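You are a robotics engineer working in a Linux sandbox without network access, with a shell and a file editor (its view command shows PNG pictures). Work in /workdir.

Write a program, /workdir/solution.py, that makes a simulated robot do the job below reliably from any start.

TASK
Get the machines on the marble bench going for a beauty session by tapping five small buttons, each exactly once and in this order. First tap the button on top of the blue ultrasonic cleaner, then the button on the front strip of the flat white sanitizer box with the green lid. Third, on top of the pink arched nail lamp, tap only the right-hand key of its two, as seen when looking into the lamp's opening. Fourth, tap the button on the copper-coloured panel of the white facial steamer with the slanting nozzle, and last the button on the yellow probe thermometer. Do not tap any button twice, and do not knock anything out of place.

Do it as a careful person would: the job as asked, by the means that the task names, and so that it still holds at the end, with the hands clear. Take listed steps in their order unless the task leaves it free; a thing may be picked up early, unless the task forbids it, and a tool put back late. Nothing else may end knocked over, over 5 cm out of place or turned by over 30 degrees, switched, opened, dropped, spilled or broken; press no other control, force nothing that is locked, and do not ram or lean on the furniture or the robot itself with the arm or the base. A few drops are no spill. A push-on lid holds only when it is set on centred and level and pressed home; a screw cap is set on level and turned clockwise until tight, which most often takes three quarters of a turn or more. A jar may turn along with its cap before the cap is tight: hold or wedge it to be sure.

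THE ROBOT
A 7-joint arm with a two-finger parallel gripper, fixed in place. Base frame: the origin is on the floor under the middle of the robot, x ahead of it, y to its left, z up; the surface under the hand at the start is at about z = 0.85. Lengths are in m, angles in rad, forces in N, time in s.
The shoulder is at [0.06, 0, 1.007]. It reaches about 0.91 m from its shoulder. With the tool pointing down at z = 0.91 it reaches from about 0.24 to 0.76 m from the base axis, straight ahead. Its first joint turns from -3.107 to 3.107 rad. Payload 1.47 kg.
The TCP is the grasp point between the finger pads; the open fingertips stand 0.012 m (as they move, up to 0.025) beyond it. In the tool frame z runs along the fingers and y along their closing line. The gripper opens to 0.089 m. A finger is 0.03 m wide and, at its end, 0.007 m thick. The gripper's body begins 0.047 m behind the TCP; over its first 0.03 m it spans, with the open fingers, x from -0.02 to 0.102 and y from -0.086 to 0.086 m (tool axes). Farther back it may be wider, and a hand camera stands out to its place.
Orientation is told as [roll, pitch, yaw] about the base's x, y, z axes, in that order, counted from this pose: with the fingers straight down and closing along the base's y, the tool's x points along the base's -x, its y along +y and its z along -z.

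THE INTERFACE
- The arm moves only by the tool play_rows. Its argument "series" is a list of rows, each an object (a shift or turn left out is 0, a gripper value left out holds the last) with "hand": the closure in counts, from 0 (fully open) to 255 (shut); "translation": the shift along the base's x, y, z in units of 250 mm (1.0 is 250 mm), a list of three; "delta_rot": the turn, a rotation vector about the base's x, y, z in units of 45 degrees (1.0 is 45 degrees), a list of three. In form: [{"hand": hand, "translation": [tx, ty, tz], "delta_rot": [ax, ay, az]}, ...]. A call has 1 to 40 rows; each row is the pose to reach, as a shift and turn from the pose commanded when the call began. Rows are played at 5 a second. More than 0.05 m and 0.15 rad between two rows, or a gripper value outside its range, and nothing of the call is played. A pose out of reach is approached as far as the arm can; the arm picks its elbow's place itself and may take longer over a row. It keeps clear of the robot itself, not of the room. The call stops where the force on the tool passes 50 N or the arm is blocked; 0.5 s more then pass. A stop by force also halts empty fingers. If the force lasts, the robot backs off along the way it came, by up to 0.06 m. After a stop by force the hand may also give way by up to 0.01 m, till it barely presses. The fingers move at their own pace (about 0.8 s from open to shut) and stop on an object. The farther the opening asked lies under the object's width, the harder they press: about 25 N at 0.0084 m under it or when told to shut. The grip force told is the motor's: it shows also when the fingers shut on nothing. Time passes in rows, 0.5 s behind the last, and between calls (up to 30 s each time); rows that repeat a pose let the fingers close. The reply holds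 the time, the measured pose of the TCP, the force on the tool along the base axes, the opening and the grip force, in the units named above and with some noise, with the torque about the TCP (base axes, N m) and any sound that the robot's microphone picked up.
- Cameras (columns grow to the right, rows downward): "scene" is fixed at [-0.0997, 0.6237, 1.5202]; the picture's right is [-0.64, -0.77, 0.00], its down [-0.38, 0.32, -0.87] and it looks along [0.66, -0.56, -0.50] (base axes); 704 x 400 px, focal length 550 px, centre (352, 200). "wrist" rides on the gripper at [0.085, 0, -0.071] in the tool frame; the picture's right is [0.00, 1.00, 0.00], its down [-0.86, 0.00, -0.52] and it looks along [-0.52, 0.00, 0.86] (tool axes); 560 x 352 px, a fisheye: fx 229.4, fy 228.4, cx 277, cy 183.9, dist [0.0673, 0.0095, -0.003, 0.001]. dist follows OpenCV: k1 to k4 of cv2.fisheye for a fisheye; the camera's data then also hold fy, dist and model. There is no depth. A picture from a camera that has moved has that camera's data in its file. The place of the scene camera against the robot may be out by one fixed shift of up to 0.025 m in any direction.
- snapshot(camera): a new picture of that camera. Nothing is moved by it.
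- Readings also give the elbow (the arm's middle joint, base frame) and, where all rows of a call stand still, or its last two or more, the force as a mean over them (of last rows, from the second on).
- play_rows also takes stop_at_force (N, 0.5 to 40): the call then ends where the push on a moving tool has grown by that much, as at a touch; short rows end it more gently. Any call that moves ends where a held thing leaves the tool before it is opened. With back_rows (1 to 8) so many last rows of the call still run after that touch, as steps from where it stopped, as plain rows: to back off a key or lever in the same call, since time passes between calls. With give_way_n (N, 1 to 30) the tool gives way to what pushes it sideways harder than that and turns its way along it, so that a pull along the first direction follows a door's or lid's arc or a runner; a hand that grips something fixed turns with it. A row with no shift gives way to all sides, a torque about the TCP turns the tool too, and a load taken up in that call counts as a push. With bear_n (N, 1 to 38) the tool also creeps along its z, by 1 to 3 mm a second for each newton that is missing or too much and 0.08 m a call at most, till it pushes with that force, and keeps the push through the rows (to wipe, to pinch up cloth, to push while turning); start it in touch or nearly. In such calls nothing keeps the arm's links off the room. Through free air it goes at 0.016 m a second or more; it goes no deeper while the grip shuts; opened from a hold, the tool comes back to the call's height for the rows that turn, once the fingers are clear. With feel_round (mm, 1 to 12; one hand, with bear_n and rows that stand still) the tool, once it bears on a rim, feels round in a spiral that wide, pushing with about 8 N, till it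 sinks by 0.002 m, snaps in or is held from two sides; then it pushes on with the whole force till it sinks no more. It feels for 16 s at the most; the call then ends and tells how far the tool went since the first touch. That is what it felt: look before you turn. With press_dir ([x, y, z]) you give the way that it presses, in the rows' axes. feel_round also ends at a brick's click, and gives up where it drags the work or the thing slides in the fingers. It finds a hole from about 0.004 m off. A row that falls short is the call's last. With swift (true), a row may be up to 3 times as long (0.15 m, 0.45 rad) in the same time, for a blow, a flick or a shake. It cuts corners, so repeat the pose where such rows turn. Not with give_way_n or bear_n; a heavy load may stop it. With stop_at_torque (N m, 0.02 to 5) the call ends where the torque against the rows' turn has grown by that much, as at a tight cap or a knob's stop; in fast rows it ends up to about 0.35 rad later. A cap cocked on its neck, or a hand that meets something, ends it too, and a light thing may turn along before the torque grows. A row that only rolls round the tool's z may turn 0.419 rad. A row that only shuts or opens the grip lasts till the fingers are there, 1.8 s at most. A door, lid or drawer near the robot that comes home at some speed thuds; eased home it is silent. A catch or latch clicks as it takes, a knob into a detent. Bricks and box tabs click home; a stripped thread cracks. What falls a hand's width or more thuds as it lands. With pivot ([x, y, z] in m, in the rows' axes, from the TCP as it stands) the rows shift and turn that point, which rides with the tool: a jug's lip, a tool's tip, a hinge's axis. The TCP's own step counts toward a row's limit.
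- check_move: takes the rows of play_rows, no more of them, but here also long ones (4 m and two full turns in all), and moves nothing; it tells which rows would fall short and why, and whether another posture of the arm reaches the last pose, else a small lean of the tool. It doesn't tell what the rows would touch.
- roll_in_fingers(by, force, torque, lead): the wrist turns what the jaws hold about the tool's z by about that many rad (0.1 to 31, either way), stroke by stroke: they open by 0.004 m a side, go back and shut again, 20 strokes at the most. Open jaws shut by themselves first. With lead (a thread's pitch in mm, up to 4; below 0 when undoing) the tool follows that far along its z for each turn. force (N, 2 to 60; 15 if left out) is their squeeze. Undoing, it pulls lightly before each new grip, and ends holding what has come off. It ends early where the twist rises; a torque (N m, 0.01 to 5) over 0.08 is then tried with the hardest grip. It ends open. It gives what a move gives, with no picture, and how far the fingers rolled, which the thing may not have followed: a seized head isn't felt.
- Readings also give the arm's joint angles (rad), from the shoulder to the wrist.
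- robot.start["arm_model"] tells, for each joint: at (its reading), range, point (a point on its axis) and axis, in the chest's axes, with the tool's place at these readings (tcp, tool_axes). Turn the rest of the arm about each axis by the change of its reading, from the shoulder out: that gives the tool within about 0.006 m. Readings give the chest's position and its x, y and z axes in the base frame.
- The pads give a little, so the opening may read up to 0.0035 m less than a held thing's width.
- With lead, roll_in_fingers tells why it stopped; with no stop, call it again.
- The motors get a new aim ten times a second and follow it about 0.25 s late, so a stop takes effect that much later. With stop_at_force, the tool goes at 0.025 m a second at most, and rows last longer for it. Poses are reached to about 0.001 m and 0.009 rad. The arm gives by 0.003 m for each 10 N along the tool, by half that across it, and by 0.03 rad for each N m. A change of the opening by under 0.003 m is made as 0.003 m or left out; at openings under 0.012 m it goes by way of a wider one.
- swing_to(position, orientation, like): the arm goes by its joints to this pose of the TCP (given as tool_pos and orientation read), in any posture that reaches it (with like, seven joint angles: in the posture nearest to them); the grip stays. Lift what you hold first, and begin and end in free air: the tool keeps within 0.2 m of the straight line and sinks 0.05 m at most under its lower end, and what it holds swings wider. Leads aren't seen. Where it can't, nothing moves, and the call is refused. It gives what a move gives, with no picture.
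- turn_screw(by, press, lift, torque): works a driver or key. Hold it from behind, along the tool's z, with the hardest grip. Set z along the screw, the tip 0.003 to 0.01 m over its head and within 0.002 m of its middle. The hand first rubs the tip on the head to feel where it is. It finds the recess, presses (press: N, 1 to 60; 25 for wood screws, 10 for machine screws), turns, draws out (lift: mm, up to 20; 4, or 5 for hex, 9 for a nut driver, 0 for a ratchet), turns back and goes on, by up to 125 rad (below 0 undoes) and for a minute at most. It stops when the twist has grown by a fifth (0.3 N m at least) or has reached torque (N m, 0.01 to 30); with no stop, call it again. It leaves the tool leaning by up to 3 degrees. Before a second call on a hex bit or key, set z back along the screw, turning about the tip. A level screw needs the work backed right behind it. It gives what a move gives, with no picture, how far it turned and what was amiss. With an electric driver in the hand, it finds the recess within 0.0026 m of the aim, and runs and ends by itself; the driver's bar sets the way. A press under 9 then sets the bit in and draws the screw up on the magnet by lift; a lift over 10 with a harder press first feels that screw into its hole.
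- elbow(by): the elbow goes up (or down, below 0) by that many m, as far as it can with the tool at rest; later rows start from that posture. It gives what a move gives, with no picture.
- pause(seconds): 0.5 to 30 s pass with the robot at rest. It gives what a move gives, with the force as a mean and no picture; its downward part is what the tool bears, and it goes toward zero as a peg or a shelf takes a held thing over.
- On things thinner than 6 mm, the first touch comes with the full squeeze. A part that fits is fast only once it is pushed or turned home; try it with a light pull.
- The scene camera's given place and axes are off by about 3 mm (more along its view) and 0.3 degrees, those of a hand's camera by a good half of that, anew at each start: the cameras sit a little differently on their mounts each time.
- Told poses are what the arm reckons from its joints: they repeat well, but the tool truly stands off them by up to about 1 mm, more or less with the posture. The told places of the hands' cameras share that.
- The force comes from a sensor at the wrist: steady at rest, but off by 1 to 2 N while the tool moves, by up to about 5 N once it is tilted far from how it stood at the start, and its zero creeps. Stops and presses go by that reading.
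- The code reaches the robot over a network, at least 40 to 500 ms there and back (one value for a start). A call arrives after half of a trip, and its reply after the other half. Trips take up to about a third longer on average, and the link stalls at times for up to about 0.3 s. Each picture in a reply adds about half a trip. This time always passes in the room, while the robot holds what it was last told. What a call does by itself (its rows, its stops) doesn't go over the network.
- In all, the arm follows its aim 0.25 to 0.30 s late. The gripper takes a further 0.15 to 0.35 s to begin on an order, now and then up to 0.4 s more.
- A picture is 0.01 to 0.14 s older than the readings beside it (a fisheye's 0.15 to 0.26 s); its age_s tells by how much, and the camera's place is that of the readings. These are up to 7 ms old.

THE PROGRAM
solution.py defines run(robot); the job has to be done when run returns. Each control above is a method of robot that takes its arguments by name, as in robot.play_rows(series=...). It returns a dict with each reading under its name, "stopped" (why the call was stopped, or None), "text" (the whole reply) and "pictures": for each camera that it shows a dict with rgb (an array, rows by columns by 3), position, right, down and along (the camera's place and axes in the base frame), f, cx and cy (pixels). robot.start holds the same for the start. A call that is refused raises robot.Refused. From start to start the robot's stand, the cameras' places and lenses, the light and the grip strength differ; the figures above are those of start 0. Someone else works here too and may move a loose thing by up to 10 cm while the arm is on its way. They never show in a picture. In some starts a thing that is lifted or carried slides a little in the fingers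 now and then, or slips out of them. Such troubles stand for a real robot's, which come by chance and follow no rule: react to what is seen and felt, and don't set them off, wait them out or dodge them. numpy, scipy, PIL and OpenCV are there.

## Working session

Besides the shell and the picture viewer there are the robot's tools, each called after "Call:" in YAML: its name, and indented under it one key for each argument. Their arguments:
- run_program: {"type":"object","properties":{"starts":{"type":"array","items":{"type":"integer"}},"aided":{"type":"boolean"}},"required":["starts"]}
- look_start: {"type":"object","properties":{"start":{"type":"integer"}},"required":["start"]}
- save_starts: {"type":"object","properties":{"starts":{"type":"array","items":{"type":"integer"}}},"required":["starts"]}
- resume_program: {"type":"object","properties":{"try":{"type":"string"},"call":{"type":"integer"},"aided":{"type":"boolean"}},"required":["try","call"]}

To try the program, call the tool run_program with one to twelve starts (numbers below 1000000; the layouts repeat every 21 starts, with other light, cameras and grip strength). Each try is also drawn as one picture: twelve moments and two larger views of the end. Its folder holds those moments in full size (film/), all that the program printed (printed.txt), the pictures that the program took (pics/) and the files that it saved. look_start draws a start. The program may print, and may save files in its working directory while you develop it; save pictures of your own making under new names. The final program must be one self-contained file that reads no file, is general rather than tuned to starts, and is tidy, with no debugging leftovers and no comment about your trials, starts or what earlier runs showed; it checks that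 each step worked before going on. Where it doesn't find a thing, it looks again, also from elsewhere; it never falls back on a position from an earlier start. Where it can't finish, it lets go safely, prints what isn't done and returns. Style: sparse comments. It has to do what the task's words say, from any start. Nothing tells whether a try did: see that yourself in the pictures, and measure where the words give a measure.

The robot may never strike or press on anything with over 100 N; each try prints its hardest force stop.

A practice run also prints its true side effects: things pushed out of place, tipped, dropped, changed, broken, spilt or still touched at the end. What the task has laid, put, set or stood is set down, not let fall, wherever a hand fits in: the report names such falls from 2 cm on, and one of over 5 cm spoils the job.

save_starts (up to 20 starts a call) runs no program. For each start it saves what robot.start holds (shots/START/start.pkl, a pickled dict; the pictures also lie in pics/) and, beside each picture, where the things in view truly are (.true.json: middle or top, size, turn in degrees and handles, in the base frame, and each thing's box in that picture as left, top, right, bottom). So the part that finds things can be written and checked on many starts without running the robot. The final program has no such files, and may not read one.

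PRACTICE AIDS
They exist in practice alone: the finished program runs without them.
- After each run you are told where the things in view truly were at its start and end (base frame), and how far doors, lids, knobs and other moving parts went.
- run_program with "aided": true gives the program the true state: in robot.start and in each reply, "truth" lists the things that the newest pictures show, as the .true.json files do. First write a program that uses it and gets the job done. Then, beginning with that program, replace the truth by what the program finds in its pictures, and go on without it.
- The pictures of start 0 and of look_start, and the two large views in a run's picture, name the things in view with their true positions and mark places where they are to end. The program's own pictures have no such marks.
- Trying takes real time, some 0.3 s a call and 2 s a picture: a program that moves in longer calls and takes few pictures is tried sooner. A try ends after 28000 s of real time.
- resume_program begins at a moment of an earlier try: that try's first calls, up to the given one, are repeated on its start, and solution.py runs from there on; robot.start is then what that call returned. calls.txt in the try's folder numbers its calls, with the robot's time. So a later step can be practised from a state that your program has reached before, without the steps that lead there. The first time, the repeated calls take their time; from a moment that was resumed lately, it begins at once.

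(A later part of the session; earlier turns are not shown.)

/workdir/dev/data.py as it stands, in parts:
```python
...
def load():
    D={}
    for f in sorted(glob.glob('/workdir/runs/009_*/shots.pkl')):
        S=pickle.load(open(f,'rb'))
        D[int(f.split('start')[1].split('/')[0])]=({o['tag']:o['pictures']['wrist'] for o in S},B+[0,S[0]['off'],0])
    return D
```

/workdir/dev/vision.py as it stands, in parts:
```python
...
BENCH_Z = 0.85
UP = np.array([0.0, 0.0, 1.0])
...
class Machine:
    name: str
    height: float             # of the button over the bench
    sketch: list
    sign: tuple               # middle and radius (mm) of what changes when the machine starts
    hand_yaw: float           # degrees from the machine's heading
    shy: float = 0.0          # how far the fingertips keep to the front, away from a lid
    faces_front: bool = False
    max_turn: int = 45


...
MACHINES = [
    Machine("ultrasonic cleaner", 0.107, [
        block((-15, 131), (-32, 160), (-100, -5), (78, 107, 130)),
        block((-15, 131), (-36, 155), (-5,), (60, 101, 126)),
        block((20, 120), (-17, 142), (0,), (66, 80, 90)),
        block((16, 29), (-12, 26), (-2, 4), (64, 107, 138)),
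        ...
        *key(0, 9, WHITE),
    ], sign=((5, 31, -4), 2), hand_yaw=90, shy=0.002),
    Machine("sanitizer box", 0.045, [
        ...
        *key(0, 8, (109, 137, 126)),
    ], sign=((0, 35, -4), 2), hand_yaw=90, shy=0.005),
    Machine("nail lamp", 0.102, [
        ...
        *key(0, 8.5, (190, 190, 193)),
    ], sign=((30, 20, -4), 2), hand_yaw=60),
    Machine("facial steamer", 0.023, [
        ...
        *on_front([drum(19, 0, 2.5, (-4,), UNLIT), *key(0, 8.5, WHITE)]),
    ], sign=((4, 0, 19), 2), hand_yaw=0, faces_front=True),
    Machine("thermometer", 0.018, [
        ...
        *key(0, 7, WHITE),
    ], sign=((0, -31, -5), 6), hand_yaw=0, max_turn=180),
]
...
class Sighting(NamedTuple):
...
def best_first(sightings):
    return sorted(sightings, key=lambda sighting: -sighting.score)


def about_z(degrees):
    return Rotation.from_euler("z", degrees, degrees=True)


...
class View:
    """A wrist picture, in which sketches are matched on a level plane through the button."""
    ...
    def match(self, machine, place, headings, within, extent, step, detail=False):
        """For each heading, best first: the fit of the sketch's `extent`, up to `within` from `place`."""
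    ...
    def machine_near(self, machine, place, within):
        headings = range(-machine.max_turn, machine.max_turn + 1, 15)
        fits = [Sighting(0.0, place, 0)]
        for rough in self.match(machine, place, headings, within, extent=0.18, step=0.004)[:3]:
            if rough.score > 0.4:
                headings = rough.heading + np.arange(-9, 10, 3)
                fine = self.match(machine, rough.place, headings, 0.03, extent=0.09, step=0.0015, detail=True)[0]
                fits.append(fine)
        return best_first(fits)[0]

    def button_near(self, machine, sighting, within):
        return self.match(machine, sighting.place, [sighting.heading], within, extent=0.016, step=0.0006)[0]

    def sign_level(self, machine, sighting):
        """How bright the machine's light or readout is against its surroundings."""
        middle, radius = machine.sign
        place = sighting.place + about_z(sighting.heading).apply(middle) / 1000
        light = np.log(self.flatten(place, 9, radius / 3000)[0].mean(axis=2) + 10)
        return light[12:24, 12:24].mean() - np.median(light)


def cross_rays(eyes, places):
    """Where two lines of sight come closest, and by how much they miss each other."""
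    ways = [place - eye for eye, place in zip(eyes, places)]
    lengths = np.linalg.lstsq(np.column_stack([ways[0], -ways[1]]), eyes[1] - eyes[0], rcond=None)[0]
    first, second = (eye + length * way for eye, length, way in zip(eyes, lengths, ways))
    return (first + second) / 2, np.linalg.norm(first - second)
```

```bash
cd /workdir && for d in runs/009_*; do echo $d; cat $d/printed.txt | cut -c1-200; done; python - <<'E'
import pickle,glob,numpy as np
for s in range(0,40,4):
    o=pickle.load(open(f'shots/{s}/start.pkl','rb'))
    print(s,o['tool_pos'],o['orientation'],o['chest position'],o['joint angles'])
print(o.keys()); print(o['arm_model'])
E
```

```text
runs/009_start1
0 [1.005, 0.949, 1.073] -2.7:0.5 -0.8:0.4 1.4:0.6 2.0:1.9 3.6:3.4[click] 
1 [1.815, 1.794, 1.85] -2.3:0.2 -0.2:0.2 1.2:1.6 2.8:2.5 4.0:3.8[click] 
2 [1.635, 1.522, 1.613] -2.9:0.3 -0.4:0.2 1.3:0.6 2.4:1.7 4.3:2.9[click] 
3 [1.639, 1.484, 1.543] -1.6:0.4 0.3:1.6 2.0:2.8[click] 
4 [0.728, 0.897, 0.998] -2.2:0.5 -0.5:0.2 1.4:0.2 3.2:1.6 4.3:2.7[click] 
runs/009_start11
0 [1.121, 1.059, 1.168] -3.0:-0.2 -1.1:-0.1 0.7:0.0 2.1:2.4 3.2:3.5[click] 
1 [1.717, 1.723, 1.782] -2.3:0.1 -0.7:0.0 1.0:1.6 2.7:2.8 3.8:4.1[click] 
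2 [1.639, 1.553, 1.635] -2.2:-0.1 -0.3:0.0 1.3:1.0 2.4:2.2 3.7:3.7[click] 
3 [1.74, 1.686, 1.723] -1.6:-0.1 -0.0:0.1 2.0:1.8[click] 
4 [1.122, 1.199, 1.286] -2.5:0.0 -0.6:-0.4 1.1:0.5 2.7:1.5[click] 
runs/009_start12
0 [1.079, 0.932, 1.091] -2.8:0.3 -0.9:0.4 0.5:0.9 2.4:2.1[click] 
1 [1.792, 1.78, 1.854] -2.2:-0.1 -0.6:-0.2 0.8:0.9 2.8:2.0[click] 
2 [1.618, 1.522, 1.607] -2.6:0.3 -0.4:0.2 0.8:1.9 2.5:3.6 3.7:5.5[click] 
3 [1.637, 1.503, 1.541] -1.8:0.8 0.5:0.8 1.8:2.1 3.7:3.1[click] 
4 [0.826, 0.915, 0.991] -2.9:0.0 -0.7:-0.4 0.5:0.2 1.6:2.3 3.1:3.8[click] 
runs/009_start13
0 [1.133, 1.045, 1.168] -1.7:-0.2 0.2:-0.1 1.3:0.7 2.6:2.3 3.7:3.5[click] 
1 [1.761, 1.731, 1.791] -1.4:-0.6 0.3:-0.6 1.7:0.6 3.6:1.8[click] 
2 [1.599, 1.548, 1.632] -1.2:0.4 0.4:0.3 1.8:1.3 3.5:2.3[click] 
3 [1.784, 1.681, 1.719] -1.5:0.3 0.4:0.3 2.2:1.3 3.4:2.0[click] 
4 [1.121, 1.21, 1.283] -2.2:0.0 0.0:0.1 1.8:-0.1 3.0:1.2 4.6:2.2[click] 
runs/009_start15
0 [1.159, 1.04, 1.161] -1.8:0.2 0.0:0.3 0.8:1.5 2.3:2.5[click] 
1 [1.745, 1.712, 1.792] -2.4:0.0 -0.5:0.0 1.1:1.5 2.2:2.7 3.6:5.2[click] 
2 [1.623, 1.566, 1.625] -2.4:0.1 -0.7:0.2 0.7:1.2 2.4:2.6 3.8:3.8[click] 
3 [1.784, 1.674, 1.724] -1.9:0.0 0.3:0.0 1.6:1.5 3.4:2.6[click] 
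4 [1.021, 1.234, 1.274] -1.5:0.1 0.2:0.2 0.9:1.6 2.6:3.5 3.2:4.4[click] 
runs/009_start17
0 [1.185, 1.072, 1.159] -2.2:0.2 -0.4:0.3 0.7:1.5 2.9:2.9[click] 
1 [1.74, 1.721, 1.791] -3.1:0.3 -0.8:0.1 0.5:0.6 2.4:1.9 3.6:2.5[click] 
2 [1.639, 1.555, 1.634] -2.0:-0.1 0.2:-0.2 1.0:1.4 2.7:3.3[click] 
3 [1.796, 1.677, 1.719] -2.4:-0.4 -0.6:-0.1 1.3:1.7 2.7:2.7[click] 
4 [1.105, 1.22, 1.281] -2.6:-0.5 -0.6:-0.1 0.7:0.7 2.4:1.7[click] 
runs/009_start18
0 [1.211, 1.058, 1.157] -2.8:-0.1 -0.7:-0.1 0.4:0.7 2.3:2.0[click] 
1 [1.766, 1.737, 1.787] -2.8:0.4 -1.0:-0.1 0.5:1.4 2.2:2.5 3.3:4.5[click] 
2 [1.639, 1.555, 1.639] -1.8:-0.2 0.0:-0.2 1.9:1.7 3.1:2.4[click] 
3 [1.792, 1.681, 1.73] -2.2:0.4 -0.5:-0.1 1.3:1.0 3.3:2.5[click] 
4 [1.127, 1.199, 1.281] -1.6:-0.2 -0.1:-0.6 1.1:1.5 2.6:1.9[click] 
runs/009_start4
0 [0.96, 0.944, 1.075] -2.8:0.0 -0.5:0.2 0.7:1.4 1.9:2.7 3.1:4.4[click] 
1 [1.801, 1.787, 1.861] -2.1:0.4 0.1:0.2 0.9:1.9 2.6:3.6[click] 
2 [1.623, 1.532, 1.616] -2.3:0.1 -0.4:0.1 0.7:2.1 2.1:3.7 3.3:5.0[click] 
3 [1.63, 1.497, 1.543] -2.0:0.0 -0.6:0.1 1.8:1.6 3.8:2.6[click] 
4 [0.808, 0.906, 1.011] -1.2:0.0 0.4:0.1 2.0:1.4 3.5:3.5[click] 
runs/009_start5
0 [1.183, 1.052, 1.171] -2.9:0.3 -1.0:0.3 0.5:1.9 1.5:3.1 3.2:4.4[click] 
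1 [1.763, 1.717, 1.787] -2.5:-0.3 -0.2:-0.2 1.0:0.8 2.8:2.1[click] 
2 [1.627, 1.55, 1.634] -2.2:0.1 0.0:-0.3 0.8:1.5 2.4:3.1[click] 
3 [1.747, 1.67, 1.724] -1.8:0.1 0.1:0.2 1.8:1.6 3.5:2.7[click] 
4 [1.126, 1.204, 1.276] -2.3:-0.4 -0.6:-0.3 0.7:1.0 2.2:2.7[click] 
runs/009_start6
0 [0.965, 0.922, 1.056] -2.3:0.0 -0.6:0.8 0.4:1.9 1.8:2.7[click] 
1 [1.656, 1.646, 1.7] -2.2:0.5 -0.4:0.7 1.7:2.1[click] 
2 [1.573, 1.532, 1.632] -2.7:0.0 -0.7:0.0 0.9:2.5 2.3:3.8[click] 
3 [1.869, 1.829, 1.876] -2.2:-0.2 -0.3:0.2 1.2:0.2 2.8:1.8 4.9:3.0[click] 
4 [1.354, 1.417, 1.478] -1.7:0.1 -0.5:1.1 1.2:2.2 2.6:3.5[click] 
runs/009_start8
0 [1.168, 1.031, 1.164] -2.5:-0.1 -0.4:0.0 0.9:1.2 2.2:2.3 3.7:3.9[click] 
1 [1.714, 1.733, 1.792] -2.4:0.0 -0.5:-0.1 1.4:1.0 2.6:1.8[click] 
2 [1.599, 1.548, 1.635] -2.4:0.1 -0.4:-0.1 1.0:1.1 2.9:2.2[click] 
3 [1.784, 1.677, 1.733] -1.7:0.2 -0.0:0.8 2.0:1.7[click] 
4 [1.105, 1.213, 1.285] -3.0:0.4 -1.1:0.1 0.4:1.1 2.1:2.4 3.5:3.4[click] 
runs/009_start9
0 [1.079, 0.93, 1.058] -1.9:0.1 0.0:-0.1 0.9:1.1 2.4:2.2 3.8:3.5[click] 
1 [1.676, 1.648, 1.703] -2.7:-0.6 -0.5:-0.5 0.8:1.0 2.2:2.7 3.9:4.2[click] 
2 [1.592, 1.545, 1.627] -2.3:0.3 -0.9:-0.1 0.9:1.0 3.1:2.2[click] 
3 [1.902, 1.824, 1.864] -2.0:-0.1 0.1:0.0 1.8:1.5 3.2:3.5[click] 
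4 [1.353, 1.419, 1.496] -2.3:0.4 -0.2:0.1 1.2:1.3 2.9:2.4[click] 
0 [0.2845, -0.2691, 1.2207] [0.0, 0.0, 0.0] [-0.0001, -0.0, 1.0071] [-0.852, -0.298, -0.017, 1.602, -0.005, 1.836, 2.272]
4 [0.312, 0.2203, 1.2356] [0.0, -0.002, 0.0] [0.0001, -0.0001, 1.007] [0.728, -0.321, -0.007, 1.574, -0.003, 1.888, -2.421]
8 [0.3498, 0.1808, 1.1494] [0.0, 0.0, 0.0] [-0.0002, -0.0, 1.0069] [1.042, -0.454, -0.344, 1.92, -0.148, 1.651, -2.423]
12 [0.3656, -0.2838, 1.1656] [0.0, 0.0, 0.0] [-0.0002, 0.0001, 1.007] [-0.494, -0.159, -0.222, 1.635, -0.035, 1.662, 2.424]
16 [0.2979, 0.1174, 1.1946] [0.0, 0.0, 0.0] [-0.0, 0.0001, 1.007] [1.112, -0.667, -0.346, 1.899, -0.222, 1.873, -2.372]
20 [0.3982, -0.1837, 1.1738] [0.0, 0.0, 0.0] [-0.0002, -0.0, 1.0071] [-0.707, -0.257, 0.168, 1.707, 0.042, 1.688, 2.602]
24 [0.3498, -0.1758, 1.2393] [-0.002, -0.002, 0.004] [-0.0, -0.0, 1.007] [-0.606, -0.302, 0.044, 1.545, 0.012, 1.897, 2.578]
28 [0.3817, -0.0866, 1.2455] [0.002, 0.0, -0.002] [-0.0, -0.0001, 1.007] [-1.758, -0.644, 0.777, 1.484, 0.508, 2.091, 2.32]
32 [0.3226, -0.2283, 1.2275] [0.0, 0.0, 0.0] [0.0001, -0.0001, 1.007] [-0.567, -0.295, -0.11, 1.574, -0.033, 1.861, 2.461]
36 [0.3761, -0.1096, 1.2146] [0.0, 0.0, 0.0] [-0.0, 0.0001, 1.0069] [-1.778, -0.707, 0.757, 1.628, 0.517, 2.012, 2.224]
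dict_keys(['stopped', 'text', 'time', 'tool_pos', 'orientation', 'ft_force', 'ft_torque', 'gripper_width', 'finger_force', 'joint angles', 'elbow', 'chest position', 'chest axes', 'pictures', 'arm_model'])
{'at': [-1.77814, -0.70668, 0.75782, 1.62909, 0.51644, 2.01184, 2.22442], 'range': [[-3.05433, 3.05433], [-2.02458, 2.05949], [-3.05433, 3.05433], [-0.05236, 3.15905], [-3.05433, 3.05433], [-1.65806, 3.10669], [-3.05433, 3.05433]], 'point': [[0.06, 0.0, 0.0], [0.06, 0.0, 0.0], [0.0992, 0.1862, 0.2228], [0.1285, 0.1504, 0.2476], [0.3298, -0.0494, 0.4547], [0.3298, -0.0494, 0.4547], [0.3761, -0.1097, 0.3576]], 'axis': [[0.0, 0.0, 1.0], [0.9786, -0.2059, 0.0], [0.1337, 0.6354, 0.7605], [0.8184, 0.362, -0.4463], [0.5501, -0.7179, 0.4266], [0.7936, 0.6084, 0.0004], [0.0001, 0.0004, -1.0]], 'slides': [False, False, False, False, False, False, False], 'tcp': [0.3761, -0.1096, 0.2078], 'tool_axes': [[-1.0, -0.0004, -0.0001], [-0.0004, 1.0, 0.0004], [0.0001, 0.0004, -1.0]]}
```

```bash
cd /workdir && python - <<'E'
s=open('dev/vision.py').read()
s=s.replace("fine = self.match(machine, rough.place, headings, 0.03, extent=0.09, step=0.0015, detail=True)[0]\n                fits.append(fine)",
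"fits += self.match(machine, rough.place, headings, 0.045, extent=0.09, step=0.0015, detail=True)")
s=s.replace('''    sign: tuple               #''','''    sure: float               # the least fit of the sketch in a look from above
    sign: tuple               #''')
s=s.replace("], sign=((5, 31","], sure=0.5, sign=((5, 31").replace("], sign=((0, 35","], sure=0.58, sign=((0, 35").replace("], sign=((30, 20","], sure=0.46, sign=((30, 20").replace("], sign=((4, 0","], sure=0.6, sign=((4, 0").replace("], sign=((0, -31","], sure=0.65, sign=((0, -31")
open('dev/vision.py','w').write(s)
E
cat > dev/motion.py <<'E'


# ---------------------------------------------------------------- moving

SHOULDER = np.array([0.06, 0.0, 1.007])
FINGERS_DOWN = Rotation.from_euler("y", np.pi)
TIP_LENGTH, TIP_HALF_WIDTH = 0.025, 0.015
WRIST_BACK, WRIST_ASIDE, WRIST_REACH = 0.247, 0.076, 0.622
TRAVEL_Z = BENCH_Z + 0.195
SHUT = 255
ELBOW_UP = [-0.6, 0.0, 0.0, 1.4, 0.0, 1.4, 2.5]


class Unfinished(Exception):
    pass


def attitude(yaw, lean):
    return Rotation.from_euler("ZY", [yaw, -lean], degrees=True)


def in_reach(position, turn):
    """Whether the arm gets there with its elbow still well bent."""
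    fingers = turn.apply(-UP)
    wrist = position - WRIST_BACK * fingers - SHOULDER
    along = wrist @ fingers
    return np.hypot(along, np.linalg.norm(wrist - along * fingers) - WRIST_ASIDE) < WRIST_REACH


class Arm:
    def __init__(self, robot):
        self.robot = robot
        self.reading = robot.start

    @property
    def position(self):
        return np.array(self.reading["tool_pos"])

    @property
    def turn(self):
        return Rotation.from_euler("xyz", self.reading["orientation"])

    @property
    def force(self):
        return np.array(self.reading["ft_force"])

    @property
    def clicks(self):
        return str(self.reading.get("heard")).count("click")

    def play(self, shifts, turns=None, **options):
        turns = np.zeros_like(shifts) if turns is None else turns
        rows = [{"hand": SHUT, "translation": (shift / 0.25).tolist(), "delta_rot": (turn / (np.pi / 4)).tolist()}
                for shift, turn in zip(shifts, turns)]
        self.reading = self.robot.play_rows(series=rows, **options)

    def move(self, position, turn, **options):
        shift, rotation = position - self.position, (turn * self.turn.inv()).as_rotvec()
        steps = int(max(np.linalg.norm(shift) / 0.045, np.linalg.norm(rotation) / 0.14)) + 1
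        parts = np.append(np.arange(1, steps + 1) / steps, 1)
        self.play(np.outer(parts, shift), np.outer(parts, rotation), **options)
        return not self.reading["stopped"] and np.linalg.norm(position - self.position) < 0.005

    def travel(self, position, turn):
        self.move(position, turn)
        if self.reading["stopped"]:
            raise Unfinished(f"the arm was stopped on its way: {self.reading['stopped']}")

    def swing(self, position, turn):
        self.reading = self.robot.swing_to(position=list(position), orientation=turn.as_euler("xyz").tolist(),
                                           like=ELBOW_UP)
        self.play(np.zeros((1, 3)))

    def lift(self):
        if self.position[2] < TRAVEL_Z - 0.01:
            self.move(np.append(self.position[:2], TRAVEL_Z), self.turn)

    def look(self):
        return View(self.robot.snapshot(camera="wrist")["pictures"]["wrist"])


class Touch(NamedTuple):
    """The pose in which the shut fingertips meet a button, and the way to press it."""
    position: np.ndarray
    turn: Rotation
    way: np.ndarray


def plan_touch(machine, sighting):
    heading = sighting.heading if machine.max_turn < 180 else 0
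    x, y, _ = sighting.place - SHOULDER
    least_yaw = np.degrees(np.arctan2(y, x)) + 15      # the wrist's last joint ends there
    if machine.faces_front:
        way, leans, edge = about_z(heading).apply([1, 0, 0]), (15, 20, 25), -TIP_HALF_WIDTH
    else:
        way, leans, edge = -UP, (0, 15, 20, 25, 30, 35), TIP_HALF_WIDTH
    spot = sighting.place + about_z(heading).apply(machine.aim) / 1000
    for give in (0, 20, 40):
        for lean in leans:
            turn = attitude(max(heading + machine.hand_yaw - give, least_yaw), lean)
            position = spot - (turn * FINGERS_DOWN).apply([edge if lean else 0, 0, TIP_LENGTH])
            if in_reach(position, turn):
                return Touch(position, turn, way)
    return None


# ---------------------------------------------------------------- the job

LOOKOUTS = [((0.42, -0.25, 1.2), 0, 25), ((0.44, 0.02, 1.2), 25, 25), ((0.45, 0.28, 1.2), 50, 25)]
OTHER_LOOKOUTS = [((0.42, 0.42, 1.17), 65, 10), ((0.47, 0.14, 1.17), 35, 10),
                  ((0.47, -0.14, 1.17), 0, 10), ((0.42, -0.42, 1.17), -25, 10)]
PRESS_STEP, PRESS_FORCE = 0.002, 10.0


def survey(arm, lookouts):
    views = []
    for position, yaw, lean in lookouts:
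        arm.travel(np.array(position), attitude(yaw, lean))
        views.append(arm.look())
    return views


def candidates(machine, views):
    """The likeliest places of a machine in the survey pictures."""
    fits = [view.machine_near(machine, np.array([x, view.eye[1] + aside, BENCH_Z + machine.height]), within=0.11)
            for view in views for x in (0.49, 0.69) for aside in (-0.3, -0.1, 0.1, 0.3)]
    places = []
    for fit in best_first(fits):
        is_new = all(np.linalg.norm(fit.place - other.place) > 0.08 for other in places)
        if is_new and fit.score > 0.7 * machine.sure and plan_touch(machine, fit):
            places.append(fit)
    return places[:3]


def look_from_above(arm, machine, touch):
    position = touch.position + touch.turn.apply([0, 0.05, 0]) - (0.05 * touch.way if machine.faces_front else 0)
    position[2] = max(position[2] + 0.09, TRAVEL_Z)
    arm.travel(position, touch.turn)
    return arm.look()


def look_closely(arm, machine, touch):
    offset = 0.075 * UP - 0.02 * touch.way if machine.faces_front else 0.037 * UP
    arm.travel(touch.position + offset, touch.turn)
    return arm.look()


def home_in(arm, machine, guess):
    """Hover over the button once two looks agree on it. Gives its sighting and its sign's level."""
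    for _ in range(4):
        far = look_from_above(arm, machine, plan_touch(machine, guess))
        whole = far.machine_near(machine, guess.place, within=0.14)
        first = far.button_near(machine, whole, within=0.005)
        print(machine.name, 'guess', guess, 'whole', whole, 'first', first)  #DBG
        if whole.score < 0.7 * machine.sure or not plan_touch(machine, first):
            return None
        off_centre = np.linalg.norm(first.place - guess.place) > 0.03
        guess = first
        if off_centre:
            continue
        if whole.score < machine.sure or first.score < 0.7:
            return None
        near = look_closely(arm, machine, plan_touch(machine, first))
        second = near.button_near(machine, first, within=0.015)
        print('  second', second, np.linalg.norm(second.place - first.place))  #DBG
        if second.score > 0.7 and plan_touch(machine, second):
            if np.linalg.norm(second.place - first.place) < 0.004:
                return second, far.sign_level(machine, first)
            crossing, miss = cross_rays([far.eye, near.eye], [first.place, second.place])
            if miss < 0.002 and plan_touch(machine, first._replace(place=crossing)):
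                guess = first._replace(place=crossing)
    arm.lift()
    return None


def find(arm, machine, views, guesses):
    for lookouts in (None, OTHER_LOOKOUTS, LOOKOUTS):
        if lookouts:
            views[:], guesses = survey(arm, lookouts), None
        for guess in guesses or candidates(machine, views):
            found = home_in(arm, machine, guess)
            if found:
                return found
    raise Unfinished(f"the {machine.name} was not found within reach")


def tap(arm, machine, touch):
    """Press in short steps, so that the key cannot bounce, until it clicks. Gives the clicks heard."""
    start = arm.position
    ready = not machine.faces_front or arm.move(touch.position - 0.02 * touch.way, touch.turn, stop_at_force=6)
    clicks, rest = arm.clicks, arm.force
    if ready:
        ready = arm.move(touch.position - 2 * PRESS_STEP * touch.way, touch.turn, stop_at_force=6)
        clicks += arm.clicks
    if ready:
        arm.look()  #DBG
        for _ in range(8):
            print(f'  {(arm.position - touch.position) @ touch.way * 1000:.1f}:{(rest - arm.force) @ touch.way:.1f}', end='')  #DBG
            if clicks or (rest - arm.force) @ touch.way > PRESS_FORCE:
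                break
            arm.play(np.outer([1 / 3, 2 / 3, 1], PRESS_STEP * touch.way))
            clicks += arm.clicks
        arm.play(np.outer([0.7, 1.4, 0, -3, -10, -26], touch.way / 1000))
    else:
        arm.move(start, touch.turn)
    return clicks + arm.clicks


def start_machine(arm, machine, views):
    guesses = None
    for _ in range(3):
        button, before = find(arm, machine, views, guesses)
        touch = plan_touch(machine, button)
        clicks = tap(arm, machine, touch)
        view = look_from_above(arm, machine, touch)
        again = view.button_near(machine, button, within=0.02)
        shows = again.score > 0.7 and (view.sign_level(machine, again) - before) / machine.change > 1
        print('\n  again', again, before, view.sign_level(machine, again), arm.reading['time'])  #DBG
        if clicks or shows:
            print(f"Tapped the {machine.name}: {clicks} click heard, {'seen' if shows else 'not seen'} running.")
            return
        guesses = [button]
    raise Unfinished(f"the button of the {machine.name} did not respond")


def run(robot):
    arm, waiting = Arm(robot), list(MACHINES)
    try:
        position, yaw, lean = LOOKOUTS[0]
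        arm.swing(position, attitude(yaw, lean))
        views = survey(arm, LOOKOUTS)
        while waiting:
            start_machine(arm, waiting[0], views)
            waiting.pop(0)
    except (Unfinished, robot.Refused) as trouble:
        print(f"Gave up, as {trouble}. Not done: {', '.join(machine.name for machine in waiting)}.")
    arm.lift()
E
python - <<'E'
s=open('/workdir/dev/vision.py').read()
s=s.replace('''    shy: float = 0.0          # how far the fingertips keep to the front, away from a lid
''','''    aim: tuple = (0, 0, 0)    # where the fingertips land (mm), clear of the lid or the bench
''')
s=s.replace('''    hand_yaw: float ''','''    change: float             # the least change of that sign's level
    hand_yaw: float ''')
s=s.replace("hand_yaw=90, shy=0.002","change=0.3, hand_yaw=90, aim=(-2, 0, 0)").replace("hand_yaw=90, shy=0.005","change=0.25, hand_yaw=90, aim=(-5, 0, 0)")
s=s.replace("2), hand_yaw=60","2), change=0.3, hand_yaw=60").replace("hand_yaw=0, faces_front=True","change=0.3, hand_yaw=0, aim=(0, 0, 2), faces_front=True").replace("6), hand_yaw=0","6), change=-0.08, hand_yaw=0")
open('/workdir/dev/vision.py','w').write(s)
from scipy.spatial.transform import Rotation as Rot
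import numpy as np
R=Rot.from_euler('ZY',[90,0],degrees=True)*Rot.from_euler('y',np.pi)
print(-R.apply([0,-.005,.025]))
E
cat > dev/build.py <<'E'
import sys
s=open('/workdir/dev/vision.py').read()+open('/workdir/dev/motion.py').read()
if sys.argv[1]=='final':
    s=''.join(l for l in s.splitlines(True) if '#DBG' not in l)
else:
    s+='''

_run = run
def run(robot):
    import pickle
    np.set_printoptions(precision=4, suppress=True)
    Sighting.__repr__ = lambda s: f"{s.score:.2f}{s.place}{s.heading}"
    shots = []
    class P:
        Refused = robot.Refused
        start = robot.start
        def __getattr__(self, k): return getattr(robot, k)
        def snapshot(self, **k):
            o = robot.snapshot(**k); shots.append(o); return o
        def play_rows(self, **k):
            o = robot.play_rows(**k)
            if o['stopped'] or 'out of reach' in o['text'] or o['joint angles'][3] < 0.7: print('NOTE', o['text'])
            return o
    try: _run(P())
    finally: pickle.dump(shots, open('shots.pkl', 'wb'))
'''
open('/workdir/solution.py','w').write(s)
E
python dev/build.py dbg && python -c "import solution"
```

```text
[-5.00000000e-03 -1.95139397e-18  2.50000000e-02]
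```

Call:
run_program:
  starts: [100,101,102]

```text
start 100: the program ran to its end; ended at 115 s after 79 calls; force stops 0; side effects: none; picture: runs/010_start100/film.png
truly, at the start (base frame, m): ultrasonic cleaner start button middle [0.578, 0.434, 0.955], slid to -0.0 (shut 0.0, open 0.003); ultraviolet sanitizer start button middle [0.58, 0.18, 0.893], slid to -0.0 (shut 0.0, open 0.003); nail lamp long cure button middle [0.617, -0.01, 0.95], slid to -0.0 (shut 0.0, open 0.003); rinse cup middle [0.472, -0.105, 0.893], turned -90.0 degrees; nail lamp short cure button middle [0.617, 0.03, 0.95], slid to -0.0 (shut 0.0, open 0.003); wax warmer dial middle [0.553, -0.174, 0.886], turned to 0.0 degrees (shut 0.0, open 180.0); nail lamp middle [0.65, 0.01, 0.898], turned -90.0 degrees; toothbrush middle [0.437, 0.156, 0.858], turned -90.0 degrees; powder brush middle [0.522, 0.156, 0.862], turned -90.0 degrees
truly, at the end (base frame, m): nail lamp long cure button middle [0.617, -0.01, 0.95], slid to -0.0 (shut 0.0, open 0.003); facial steamer power button middle [0.586, -0.375, 0.873], slid to -0.0 (shut 0.0, open 0.003); bath thermometer power button middle [0.547, -0.425, 0.866], slid to -0.0 (shut 0.0, open 0.003); facial steamer middle [0.661, -0.375, 0.958], turned -90.0 degrees; bath thermometer middle [0.547, -0.488, 0.856], turned -90.0 degrees; diffuser cover middle [0.652, -0.525, 0.934], turned -90.0 degrees; scent diffuser power button middle [0.589, -0.522, 0.866], slid to -0.0 (shut 0.0, open 0.003); scent diffuser middle [0.65, -0.525, 0.888], turned -90.0 degrees; wax warmer middle [0.645, -0.2, 0.899], turned -90.0 degrees; wax warmer dial middle [0.553, -0.174, 0.886], turned to 0.0 degrees (shut 0.0, open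 180.0); vitamin tablet middle [0.497, -0.62, 0.866], turned -90.0 degrees; vitamin tablet middle [0.518, -0.629, 0.866], turned -90.0 degrees; vitamin tablet middle [0.476, -0.629, 0.866], turned -90.0 degrees; pill dispenser lid middle [0.498, -0.65, 0.887], turned to -0.0 degrees (shut 0.0, open 105.0); facial steamer cord middle [0.814, -0.375, 0.871]; rinse cup middle [0.472, -0.105, 0.893], turned -90.0 degrees
truly, parts that move: ultrasonic cleaner start button slides from 0 (shut) to 3 (open) mm: -0 at the start, -0 to 3 on the way, -0 at the end; ultraviolet sanitizer start button slides from 0 (shut) to 3 (open) mm: -0 at the start, -0 to 2.9 on the way, -0 at the end; nail lamp long cure button slides from 0 (shut) to 3 (open) mm: -0 at the start, -0 to 2.8 on the way, -0 at the end; nail lamp short cure button slides from 0 (shut) to 3 (open) mm: -0 at the start, -0 to -0 on the way, -0 at the end; wax warmer dial turns from 0 (shut) to 180 (open) degrees: 0 at the start, 0 to 0 on the way, 0 at the end; facial steamer power button slides from 0 (shut) to 3 (open) mm: -0 at the start, -0 to -0 on the way, -0 at the end; bath thermometer power button slides from 0 (shut) to 3 (open) mm: -0 at the start, -0 to -0 on the way, -0 at the end; ultraviolet sanitizer lid turns from 0 (shut) to 105 (open) degrees: -0 at the start, -0 to -0 on the way, -0 at the end
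ultrasonic cleaner guess 0.68[0.5775 0.4309 0.957 ]0 whole 0.70[0.58   0.4309 0.957 ]0 first 0.98[0.5794 0.4303 0.957 ]0
  second 0.96[0.5788 0.4303 0.957 ]0 0.0006000000000000449
  -4.0:0.0  -2.3:0.0  -0.6:0.2  1.2:1.0  2.8:1.9  4.1:2.7
  again 0.98[0.5782 0.4303 0.957 ]0 -0.32340765 0.8255186 29.8
Tapped the ultrasonic cleaner: 1 click heard, seen running.
sanitizer box guess 0.58[0.578  0.1784 0.895 ]0 whole 0.77[0.5795 0.1774 0.895 ]0 first 0.93[0.5801 0.1768 0.895 ]0
  second 0.92[0.5801 0.1762 0.895 ]0 0.0005999999999999894
  -3.8:-0.1  -2.3:0.1  -0.2:-0.1  1.2:1.1  2.4:2.1  4.1:3.4
  again 0.93[0.5801 0.1762 0.895 ]0 -0.71133137 0.09602404 51.7
Tapped the sanitizer box: 1 click heard, seen running.
nail lamp guess 0.55[ 0.616  -0.0093  0.952 ]0 whole 0.65[ 0.6175 -0.0118  0.952 ]0 first 0.93[ 0.6169 -0.013   0.952 ]0
  second 0.89[ 0.6163 -0.013   0.952 ]0 0.0006000000000000449
  -4.6:0.1  -2.9:-0.1  -0.6:-0.2  1.0:0.8  2.4:2.0  4.0:3.3
  again 0.94[ 0.6163 -0.013   0.952 ]0 -0.74982166 0.33209372 71.5
Tapped the nail lamp: 1 click heard, seen running.
facial steamer guess 0.79[ 0.579  -0.3758  0.873 ]0 whole 0.80[ 0.579  -0.3758  0.873 ]3 first 0.91[ 0.5796 -0.3764  0.873 ]3
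  second 0.91[ 0.5808 -0.377   0.873 ]3 0.0013416407864998501
  -4.1:-0.2  -2.2:-0.3  -0.1:-0.2  1.9:0.5  3.1:1.4  5.2:2.9
  again 0.91[ 0.5796 -0.377   0.873 ]3 -0.32732868 0.7348623 95.9
Tapped the facial steamer: 1 click heard, seen running.
thermometer guess 0.65[ 0.545  -0.4278  0.868 ]0 whole 0.79[ 0.5435 -0.4278  0.868 ]0 first 0.92[ 0.5429 -0.4284  0.868 ]0
  second 0.94[ 0.5447 -0.4272  0.868 ]0 0.0021633307652784016
  -4.4:0.2  -2.9:0.2  -0.8:0.1  0.9:0.4  2.5:2.1  3.9:3.1
  again 0.92[ 0.5429 -0.4272  0.868 ]0 -0.017828941 -0.21012545 114.9
Tapped the thermometer: 1 click heard, seen running.

start 101: the program ran to its end; ended at 122 s after 75 calls; force stops 0; side effects: none; picture: runs/010_start101/film.png
truly, at the start (base frame, m): ultrasonic cleaner start button middle [0.578, 0.434, 0.955], slid to -0.0 (shut 0.0, open 0.003); ultraviolet sanitizer start button middle [0.58, 0.18, 0.893], slid to -0.0 (shut 0.0, open 0.003); nail lamp long cure button middle [0.617, -0.01, 0.95], slid to -0.0 (shut 0.0, open 0.003); rinse cup middle [0.472, -0.105, 0.893], turned -90.0 degrees; wax warmer dial middle [0.553, -0.174, 0.886], turned to 0.0 degrees (shut 0.0, open 180.0); nail lamp short cure button middle [0.617, 0.03, 0.95], slid to -0.0 (shut 0.0, open 0.003); wax warmer middle [0.645, -0.2, 0.899], turned -90.0 degrees; nail lamp middle [0.65, 0.01, 0.898], turned -90.0 degrees; toothbrush middle [0.437, 0.156, 0.858], turned -90.0 degrees; gel nail stand middle [0.627, 0.01, 0.865], turned 0.0 degrees
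truly, at the end (base frame, m): ultrasonic cleaner start button middle [0.578, 0.434, 0.955], slid to -0.0 (shut 0.0, open 0.003); ultraviolet sanitizer start button middle [0.58, 0.18, 0.893], slid to -0.0 (shut 0.0, open 0.003); nail lamp long cure button middle [0.617, -0.01, 0.95], slid to -0.0 (shut 0.0, open 0.003); facial steamer power button middle [0.586, -0.375, 0.873], slid to -0.0 (shut 0.0, open 0.003); bath thermometer power button middle [0.547, -0.425, 0.866], slid to -0.0 (shut 0.0, open 0.003); facial steamer middle [0.661, -0.375, 0.958], turned -90.0 degrees; bath thermometer middle [0.547, -0.488, 0.856], turned -90.0 degrees; diffuser cover middle [0.652, -0.525, 0.934], turned -90.0 degrees; scent diffuser power button middle [0.589, -0.522, 0.866], slid to -0.0 (shut 0.0, open 0.003); wax warmer middle [0.645, -0.2, 0.899], turned -90.0 degrees; scent diffuser middle [0.65, -0.525, 0.888], turned -90.0 degrees; wax warmer dial middle [0.553, -0.174, 0.886], turned to 0.0 degrees (shut 0.0, open 180.0); vitamin tablet middle [0.497, -0.62, 0.866], turned -90.0 degrees; vitamin tablet middle [0.518, -0.629, 0.866], turned -90.0 degrees; vitamin tablet middle [0.476, -0.629, 0.866], turned -90.0 degrees; facial steamer cord middle [0.814, -0.375, 0.871]
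truly, parts that move: ultrasonic cleaner start button slides from 0 (shut) to 3 (open) mm: -0 at the start, -0 to 3 on the way, -0 at the end; ultraviolet sanitizer start button slides from 0 (shut) to 3 (open) mm: -0 at the start, -0 to 2.3 on the way, -0 at the end; nail lamp long cure button slides from 0 (shut) to 3 (open) mm: -0 at the start, -0 to 1.9 on the way, -0 at the end; wax warmer dial turns from 0 (shut) to 180 (open) degrees: 0 at the start, 0 to 0 on the way, 0 at the end; nail lamp short cure button slides from 0 (shut) to 3 (open) mm: -0 at the start, -0 to -0 on the way, -0 at the end; facial steamer power button slides from 0 (shut) to 3 (open) mm: -0 at the start, -0 to -0 on the way, -0 at the end; bath thermometer power button slides from 0 (shut) to 3 (open) mm: -0 at the start, -0 to -0 on the way, -0 at the end; ultraviolet sanitizer lid turns from 0 (shut) to 105 (open) degrees: -0 at the start, -0 to -0 on the way, -0 at the end
ultrasonic cleaner guess 0.67[0.579  0.4313 0.957 ]0 whole 0.69[0.58   0.4328 0.957 ]0 first 0.98[0.58   0.4322 0.957 ]0
  second 0.97[0.5794 0.4328 0.957 ]0 0.0008485281374238814
  -4.6:-0.3  -2.6:-0.1  -0.7:-0.2  0.7:0.8  2.3:1.8  3.5:3.4
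  again 0.98[0.58   0.4322 0.957 ]0 -0.26273203 0.83875704 32.5
Tapped the ultrasonic cleaner: 1 click heard, seen running.
sanitizer box guess 0.57[0.5795 0.1768 0.895 ]0 whole 0.77[0.582  0.1783 0.895 ]0 first 0.93[0.582  0.1777 0.895 ]0
  second 0.92[0.5814 0.1783 0.895 ]0 0.0008485281374238814
  -4.0:-0.1  -2.0:0.0  -0.1:0.2  1.5:1.6  2.7:2.5
  again 0.93[0.582  0.1789 0.895 ]0 -0.59607124 0.09467888 54.9
Tapped the sanitizer box: 1 click heard, seen running.
nail lamp guess 0.55[ 0.6175 -0.0089  0.952 ]0 whole 0.63[ 0.619  -0.0114  0.952 ]0 first 0.94[ 0.6184 -0.0114  0.952 ]0
  second 0.88[ 0.6178 -0.0102  0.952 ]0 0.0013416407864998935
  -4.4:0.0  -2.5:-0.3  -0.5:-0.2  0.8:1.4  2.4:3.1
  again 0.94[ 0.6184 -0.012   0.952 ]0 -0.61216784 0.3585677 75.3
Tapped the nail lamp: 1 click heard, seen running.
facial steamer guess 0.79[ 0.5795 -0.3764  0.873 ]0 whole 0.79[ 0.581  -0.3764  0.873 ]3 first 0.90[ 0.5816 -0.3764  0.873 ]3
  second 0.91[ 0.5834 -0.3752  0.873 ]3 0.0021633307652784016
  -4.6:0.1  -2.3:0.4  -0.3:0.1  0.9:1.6  3.0:2.6
  again 0.92[ 0.5828 -0.3764  0.873 ]3 -0.2663908 0.67394257 101.9
Tapped the facial steamer: 1 click heard, seen running.
thermometer guess 0.63[ 0.545  -0.4274  0.868 ]0 whole 0.78[ 0.5465 -0.4274  0.868 ]0 first 0.91[ 0.5447 -0.4268  0.868 ]0
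  second 0.94[ 0.5477 -0.425   0.868 ]0 0.0034985711369071946
  -3.8:-0.2  -2.1:0.0  0.0:-0.1  1.1:1.1  2.7:2.1
  again 0.92[ 0.5447 -0.4268  0.868 ]0 -0.026138306 -0.18091822 122.0
Tapped the thermometer: 1 click heard, seen running.

start 102: the program ran to its end; ended at 110 s after 72 calls; force stops 0; side effects: none; picture: runs/010_start102/film.png
truly, at the start (base frame, m): ultrasonic cleaner start button middle [0.578, 0.434, 0.955], slid to -0.0 (shut 0.0, open 0.003); ultraviolet sanitizer start button middle [0.58, 0.18, 0.893], slid to -0.0 (shut 0.0, open 0.003); nail lamp long cure button middle [0.617, -0.01, 0.95], slid to -0.0 (shut 0.0, open 0.003); facial steamer power button middle [0.585, -0.375, 0.873], slid to -0.0 (shut 0.0, open 0.003); bath thermometer power button middle [0.547, -0.425, 0.866], slid to -0.0 (shut 0.0, open 0.003); toothbrush middle [0.437, 0.156, 0.858], turned -90.0 degrees; comb middle [0.477, 0.155, 0.852], turned -90.0 degrees; ultraviolet sanitizer lid middle [0.651, 0.251, 0.909], turned to -0.0 degrees (shut 0.0, open 105.0); bangle middle [0.462, 0.3, 0.854], turned 0.0 degrees; powder brush middle [0.522, 0.156, 0.862], turned -90.0 degrees; nail lamp short cure button middle [0.617, 0.03, 0.95], slid to -0.0 (shut 0.0, open 0.003); ultraviolet sanitizer middle [0.64, 0.25, 0.876], turned -90.0 degrees; finger ring middle [0.497, 0.378, 0.857], turned -90.0 degrees; trinket dish middle [0.477, 0.4, 0.857], turned -90.0 degrees; finger ring middle [0.457, 0.422, 0.857], turned -90.0 degrees; nail lamp middle [0.65, 0.01, 0.898], turned -90.0 degrees
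truly, at the end (base frame, m): nail lamp long cure button middle [0.617, -0.01, 0.95], slid to -0.0 (shut 0.0, open 0.003); facial steamer power button middle [0.586, -0.375, 0.873], slid to -0.0 (shut 0.0, open 0.003); bath thermometer power button middle [0.547, -0.425, 0.866], slid to -0.0 (shut 0.0, open 0.003); facial steamer middle [0.661, -0.375, 0.958], turned -90.0 degrees; bath thermometer middle [0.547, -0.488, 0.856], turned -90.0 degrees; diffuser cover middle [0.652, -0.525, 0.934], turned -90.0 degrees; scent diffuser power button middle [0.589, -0.522, 0.866], slid to -0.0 (shut 0.0, open 0.003); scent diffuser middle [0.65, -0.525, 0.888], turned -90.0 degrees; wax warmer middle [0.645, -0.2, 0.899], turned -90.0 degrees; wax warmer dial middle [0.553, -0.174, 0.886], turned to 0.0 degrees (shut 0.0, open 180.0); vitamin tablet middle [0.497, -0.62, 0.866], turned -90.0 degrees; vitamin tablet middle [0.518, -0.629, 0.866], turned -90.0 degrees; facial steamer cord middle [0.814, -0.375, 0.871]; vitamin tablet middle [0.476, -0.629, 0.866], turned -90.0 degrees; pill dispenser lid middle [0.498, -0.65, 0.887], turned to -0.0 degrees (shut 0.0, open 105.0); rinse cup middle [0.472, -0.105, 0.893], turned -90.0 degrees
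truly, parts that move: ultrasonic cleaner start button slides from 0 (shut) to 3 (open) mm: -0 at the start, -0 to 1.8 on the way, -0 at the end; ultraviolet sanitizer start button slides from 0 (shut) to 3 (open) mm: -0 at the start, -0 to 1.9 on the way, -0 at the end; nail lamp long cure button slides from 0 (shut) to 3 (open) mm: -0 at the start, -0 to 2 on the way, -0 at the end; facial steamer power button slides from 0 (shut) to 3 (open) mm: -0 at the start, -0 to -0 on the way, -0 at the end; bath thermometer power button slides from 0 (shut) to 3 (open) mm: -0 at the start, -0 to 2.5 on the way, -0 at the end; ultraviolet sanitizer lid turns from 0 (shut) to 105 (open) degrees: -0 at the start, -0 to -0 on the way, -0 at the end; nail lamp short cure button slides from 0 (shut) to 3 (open) mm: -0 at the start, -0 to -0 on the way, -0 at the end; wax warmer dial turns from 0 (shut) to 180 (open) degrees: 0 at the start, 0 to 0 on the way, 0 at the end
ultrasonic cleaner guess 0.68[0.5805 0.4356 0.957 ]0 whole 0.71[0.579  0.4356 0.957 ]0 first 0.98[0.5784 0.4362 0.957 ]0
  second 0.96[0.579  0.4356 0.957 ]0 0.0008485281374238814
  -4.8:-0.1  -2.8:0.2  -0.7:0.2  0.5:1.1  2.5:2.0
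  again 0.99[0.5784 0.4362 0.957 ]0 -0.31232214 0.83377266 33.4
Tapped the ultrasonic cleaner: 1 click heard, seen running.
sanitizer box guess 0.58[0.582  0.1806 0.895 ]0 whole 0.76[0.5795 0.1791 0.895 ]0 first 0.93[0.5801 0.1791 0.895 ]0
  second 0.92[0.5801 0.1797 0.895 ]0 0.0005999999999999894
  -4.9:0.1  -2.8:0.0  -1.2:0.0  0.5:0.4  2.5:1.9
  again 0.93[0.5801 0.1797 0.895 ]0 -0.65426445 0.09027195 53.4
Tapped the sanitizer box: 1 click heard, seen running.
nail lamp guess 0.58[ 0.62   -0.0099  0.952 ]0 whole 0.69[ 0.6185 -0.0084  0.952 ]0 first 0.94[ 0.6185 -0.009   0.952 ]0
  second 0.90[ 0.6185 -0.0096  0.952 ]0 0.0005999999999999998
  -4.3:0.2  -2.3:0.2  -0.4:0.2  1.0:1.3  2.7:2.1
  again 0.94[ 0.6185 -0.0096  0.952 ]0 -0.6749139 0.38537264 71.8
Tapped the nail lamp: 1 click heard, seen running.
facial steamer guess 0.80[ 0.584  -0.3749  0.873 ]0 whole 0.80[ 0.584  -0.3764  0.873 ]3 first 0.90[ 0.5852 -0.3764  0.873 ]3
  second 0.91[ 0.5858 -0.3764  0.873 ]3 0.0006000000000000449
  -3.7:0.3  -2.3:1.3  -0.4:2.3
  again 0.92[ 0.587  -0.3752  0.873 ]3 -0.2572055 0.73762083 91.8
Tapped the facial steamer: 1 click heard, seen running.
thermometer guess 0.66[ 0.55   -0.4269  0.868 ]0 whole 0.78[ 0.5485 -0.4269  0.868 ]0 first 0.92[ 0.5479 -0.4269  0.868 ]0
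  second 0.93[ 0.5491 -0.4269  0.868 ]0 0.0011999999999999789
  -4.5:0.0  -2.4:0.1  0.0:0.0  0.9:1.4  3.1:3.1
  again 0.91[ 0.5479 -0.4263  0.868 ]0 -0.01844883 -0.17203856 109.5
Tapped the thermometer: 1 click heard, seen running.
```

View /workdir/runs/010_start100/film.png

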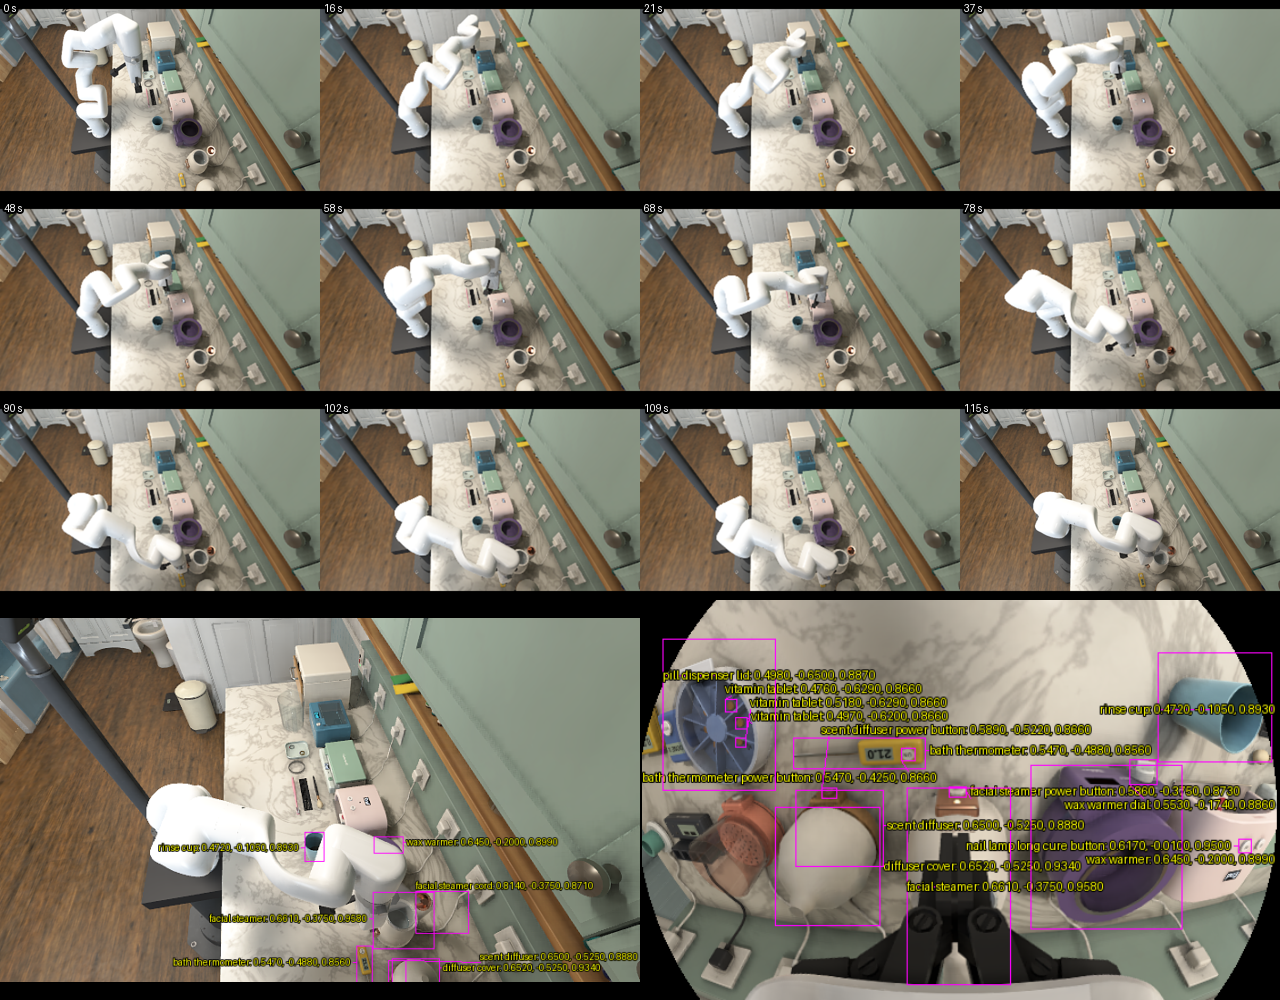

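```bash
cd /workdir && ls runs/010_start100 runs/010_start100/pics | head -70; tail -32 runs/010_start100/calls.txt | cut -c1-220; cat > dev/show2.py <<'E'
import pickle,sys,cv2,numpy as np
S=pickle.load(open(sys.argv[1]+'/shots.pkl','rb'))
idx=[int(x) for x in sys.argv[2].split(',')];nc=int(sys.argv[3])
ims=[]
for t in idx:
    im=list(S[t]['pictures'].values())[0]['rgb'][:,:,::-1].copy()
    cv2.putText(im,f"{t}",(5,20),0,0.6,(0,255,255),2); ims.append(im)
while len(ims)%nc: ims.append(ims[0]*0)
cv2.imwrite('/workdir/dev/v.png',np.vstack([np.hstack(ims[i:i+nc]) for i in range(0,len(ims),nc)]))
E
python dev/show2.py runs/010_start100 0,1,2,5,9,13,15,17,18,19,21,22 3
```

```text
runs/010_start100:
calls.txt
film
film.png
pics
printed.txt
shots.pkl
solution.py

runs/010_start100/pics:
000_scene.json
000_scene.png
000_wrist.json
000_wrist.png
004_wrist.json
004_wrist.png
007_wrist.json
007_wrist.png
009_wrist.json
009_wrist.png
012_wrist.json
012_wrist.png
014_wrist.json
014_wrist.png
016_wrist.json
016_wrist.png
026_wrist.json
026_wrist.png
029_wrist.json
029_wrist.png
031_wrist.json
031_wrist.png
033_wrist.json
033_wrist.png
043_wrist.json
043_wrist.png
046_wrist.json
046_wrist.png
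048_wrist.json
048_wrist.png
050_wrist.json
050_wrist.png
060_wrist.json
060_wrist.png
063_wrist.json
063_wrist.png
065_wrist.json
065_wrist.png
069_wrist.json
069_wrist.png
079_wrist.json
079_wrist.png
081_wrist.json
081_wrist.png
084_wrist.json
084_wrist.png
086_wrist.json
086_wrist.png
096_wrist.json
096_wrist.png
48 70.2 s play_rows
49 71.5 s play_rows
50 71.7 s snapshot
51 78.0 s play_rows
52 78.2 s snapshot
53 80.0 s play_rows
54 80.2 s snapshot
55 84.1 s play_rows
56 85.7 s play_rows
57 85.8 s snapshot
58 87.2 s play_rows
59 88.5 s play_rows
60 89.7 s play_rows
61 91.0 s play_rows
62 92.3 s play_rows
63 94.2 s play_rows
64 95.9 s play_rows
65 96.0 s snapshot
66 100.1 s play_rows
67 100.2 s snapshot
68 102.0 s play_rows
69 102.2 s snapshot
70 104.5 s play_rows
71 104.6 s snapshot
72 106.0 s play_rows
73 107.3 s play_rows
74 108.6 s play_rows
75 109.9 s play_rows
76 111.2 s play_rows
77 113.2 s play_rows
78 114.9 s play_rows
79 115.0 s snapshot
```

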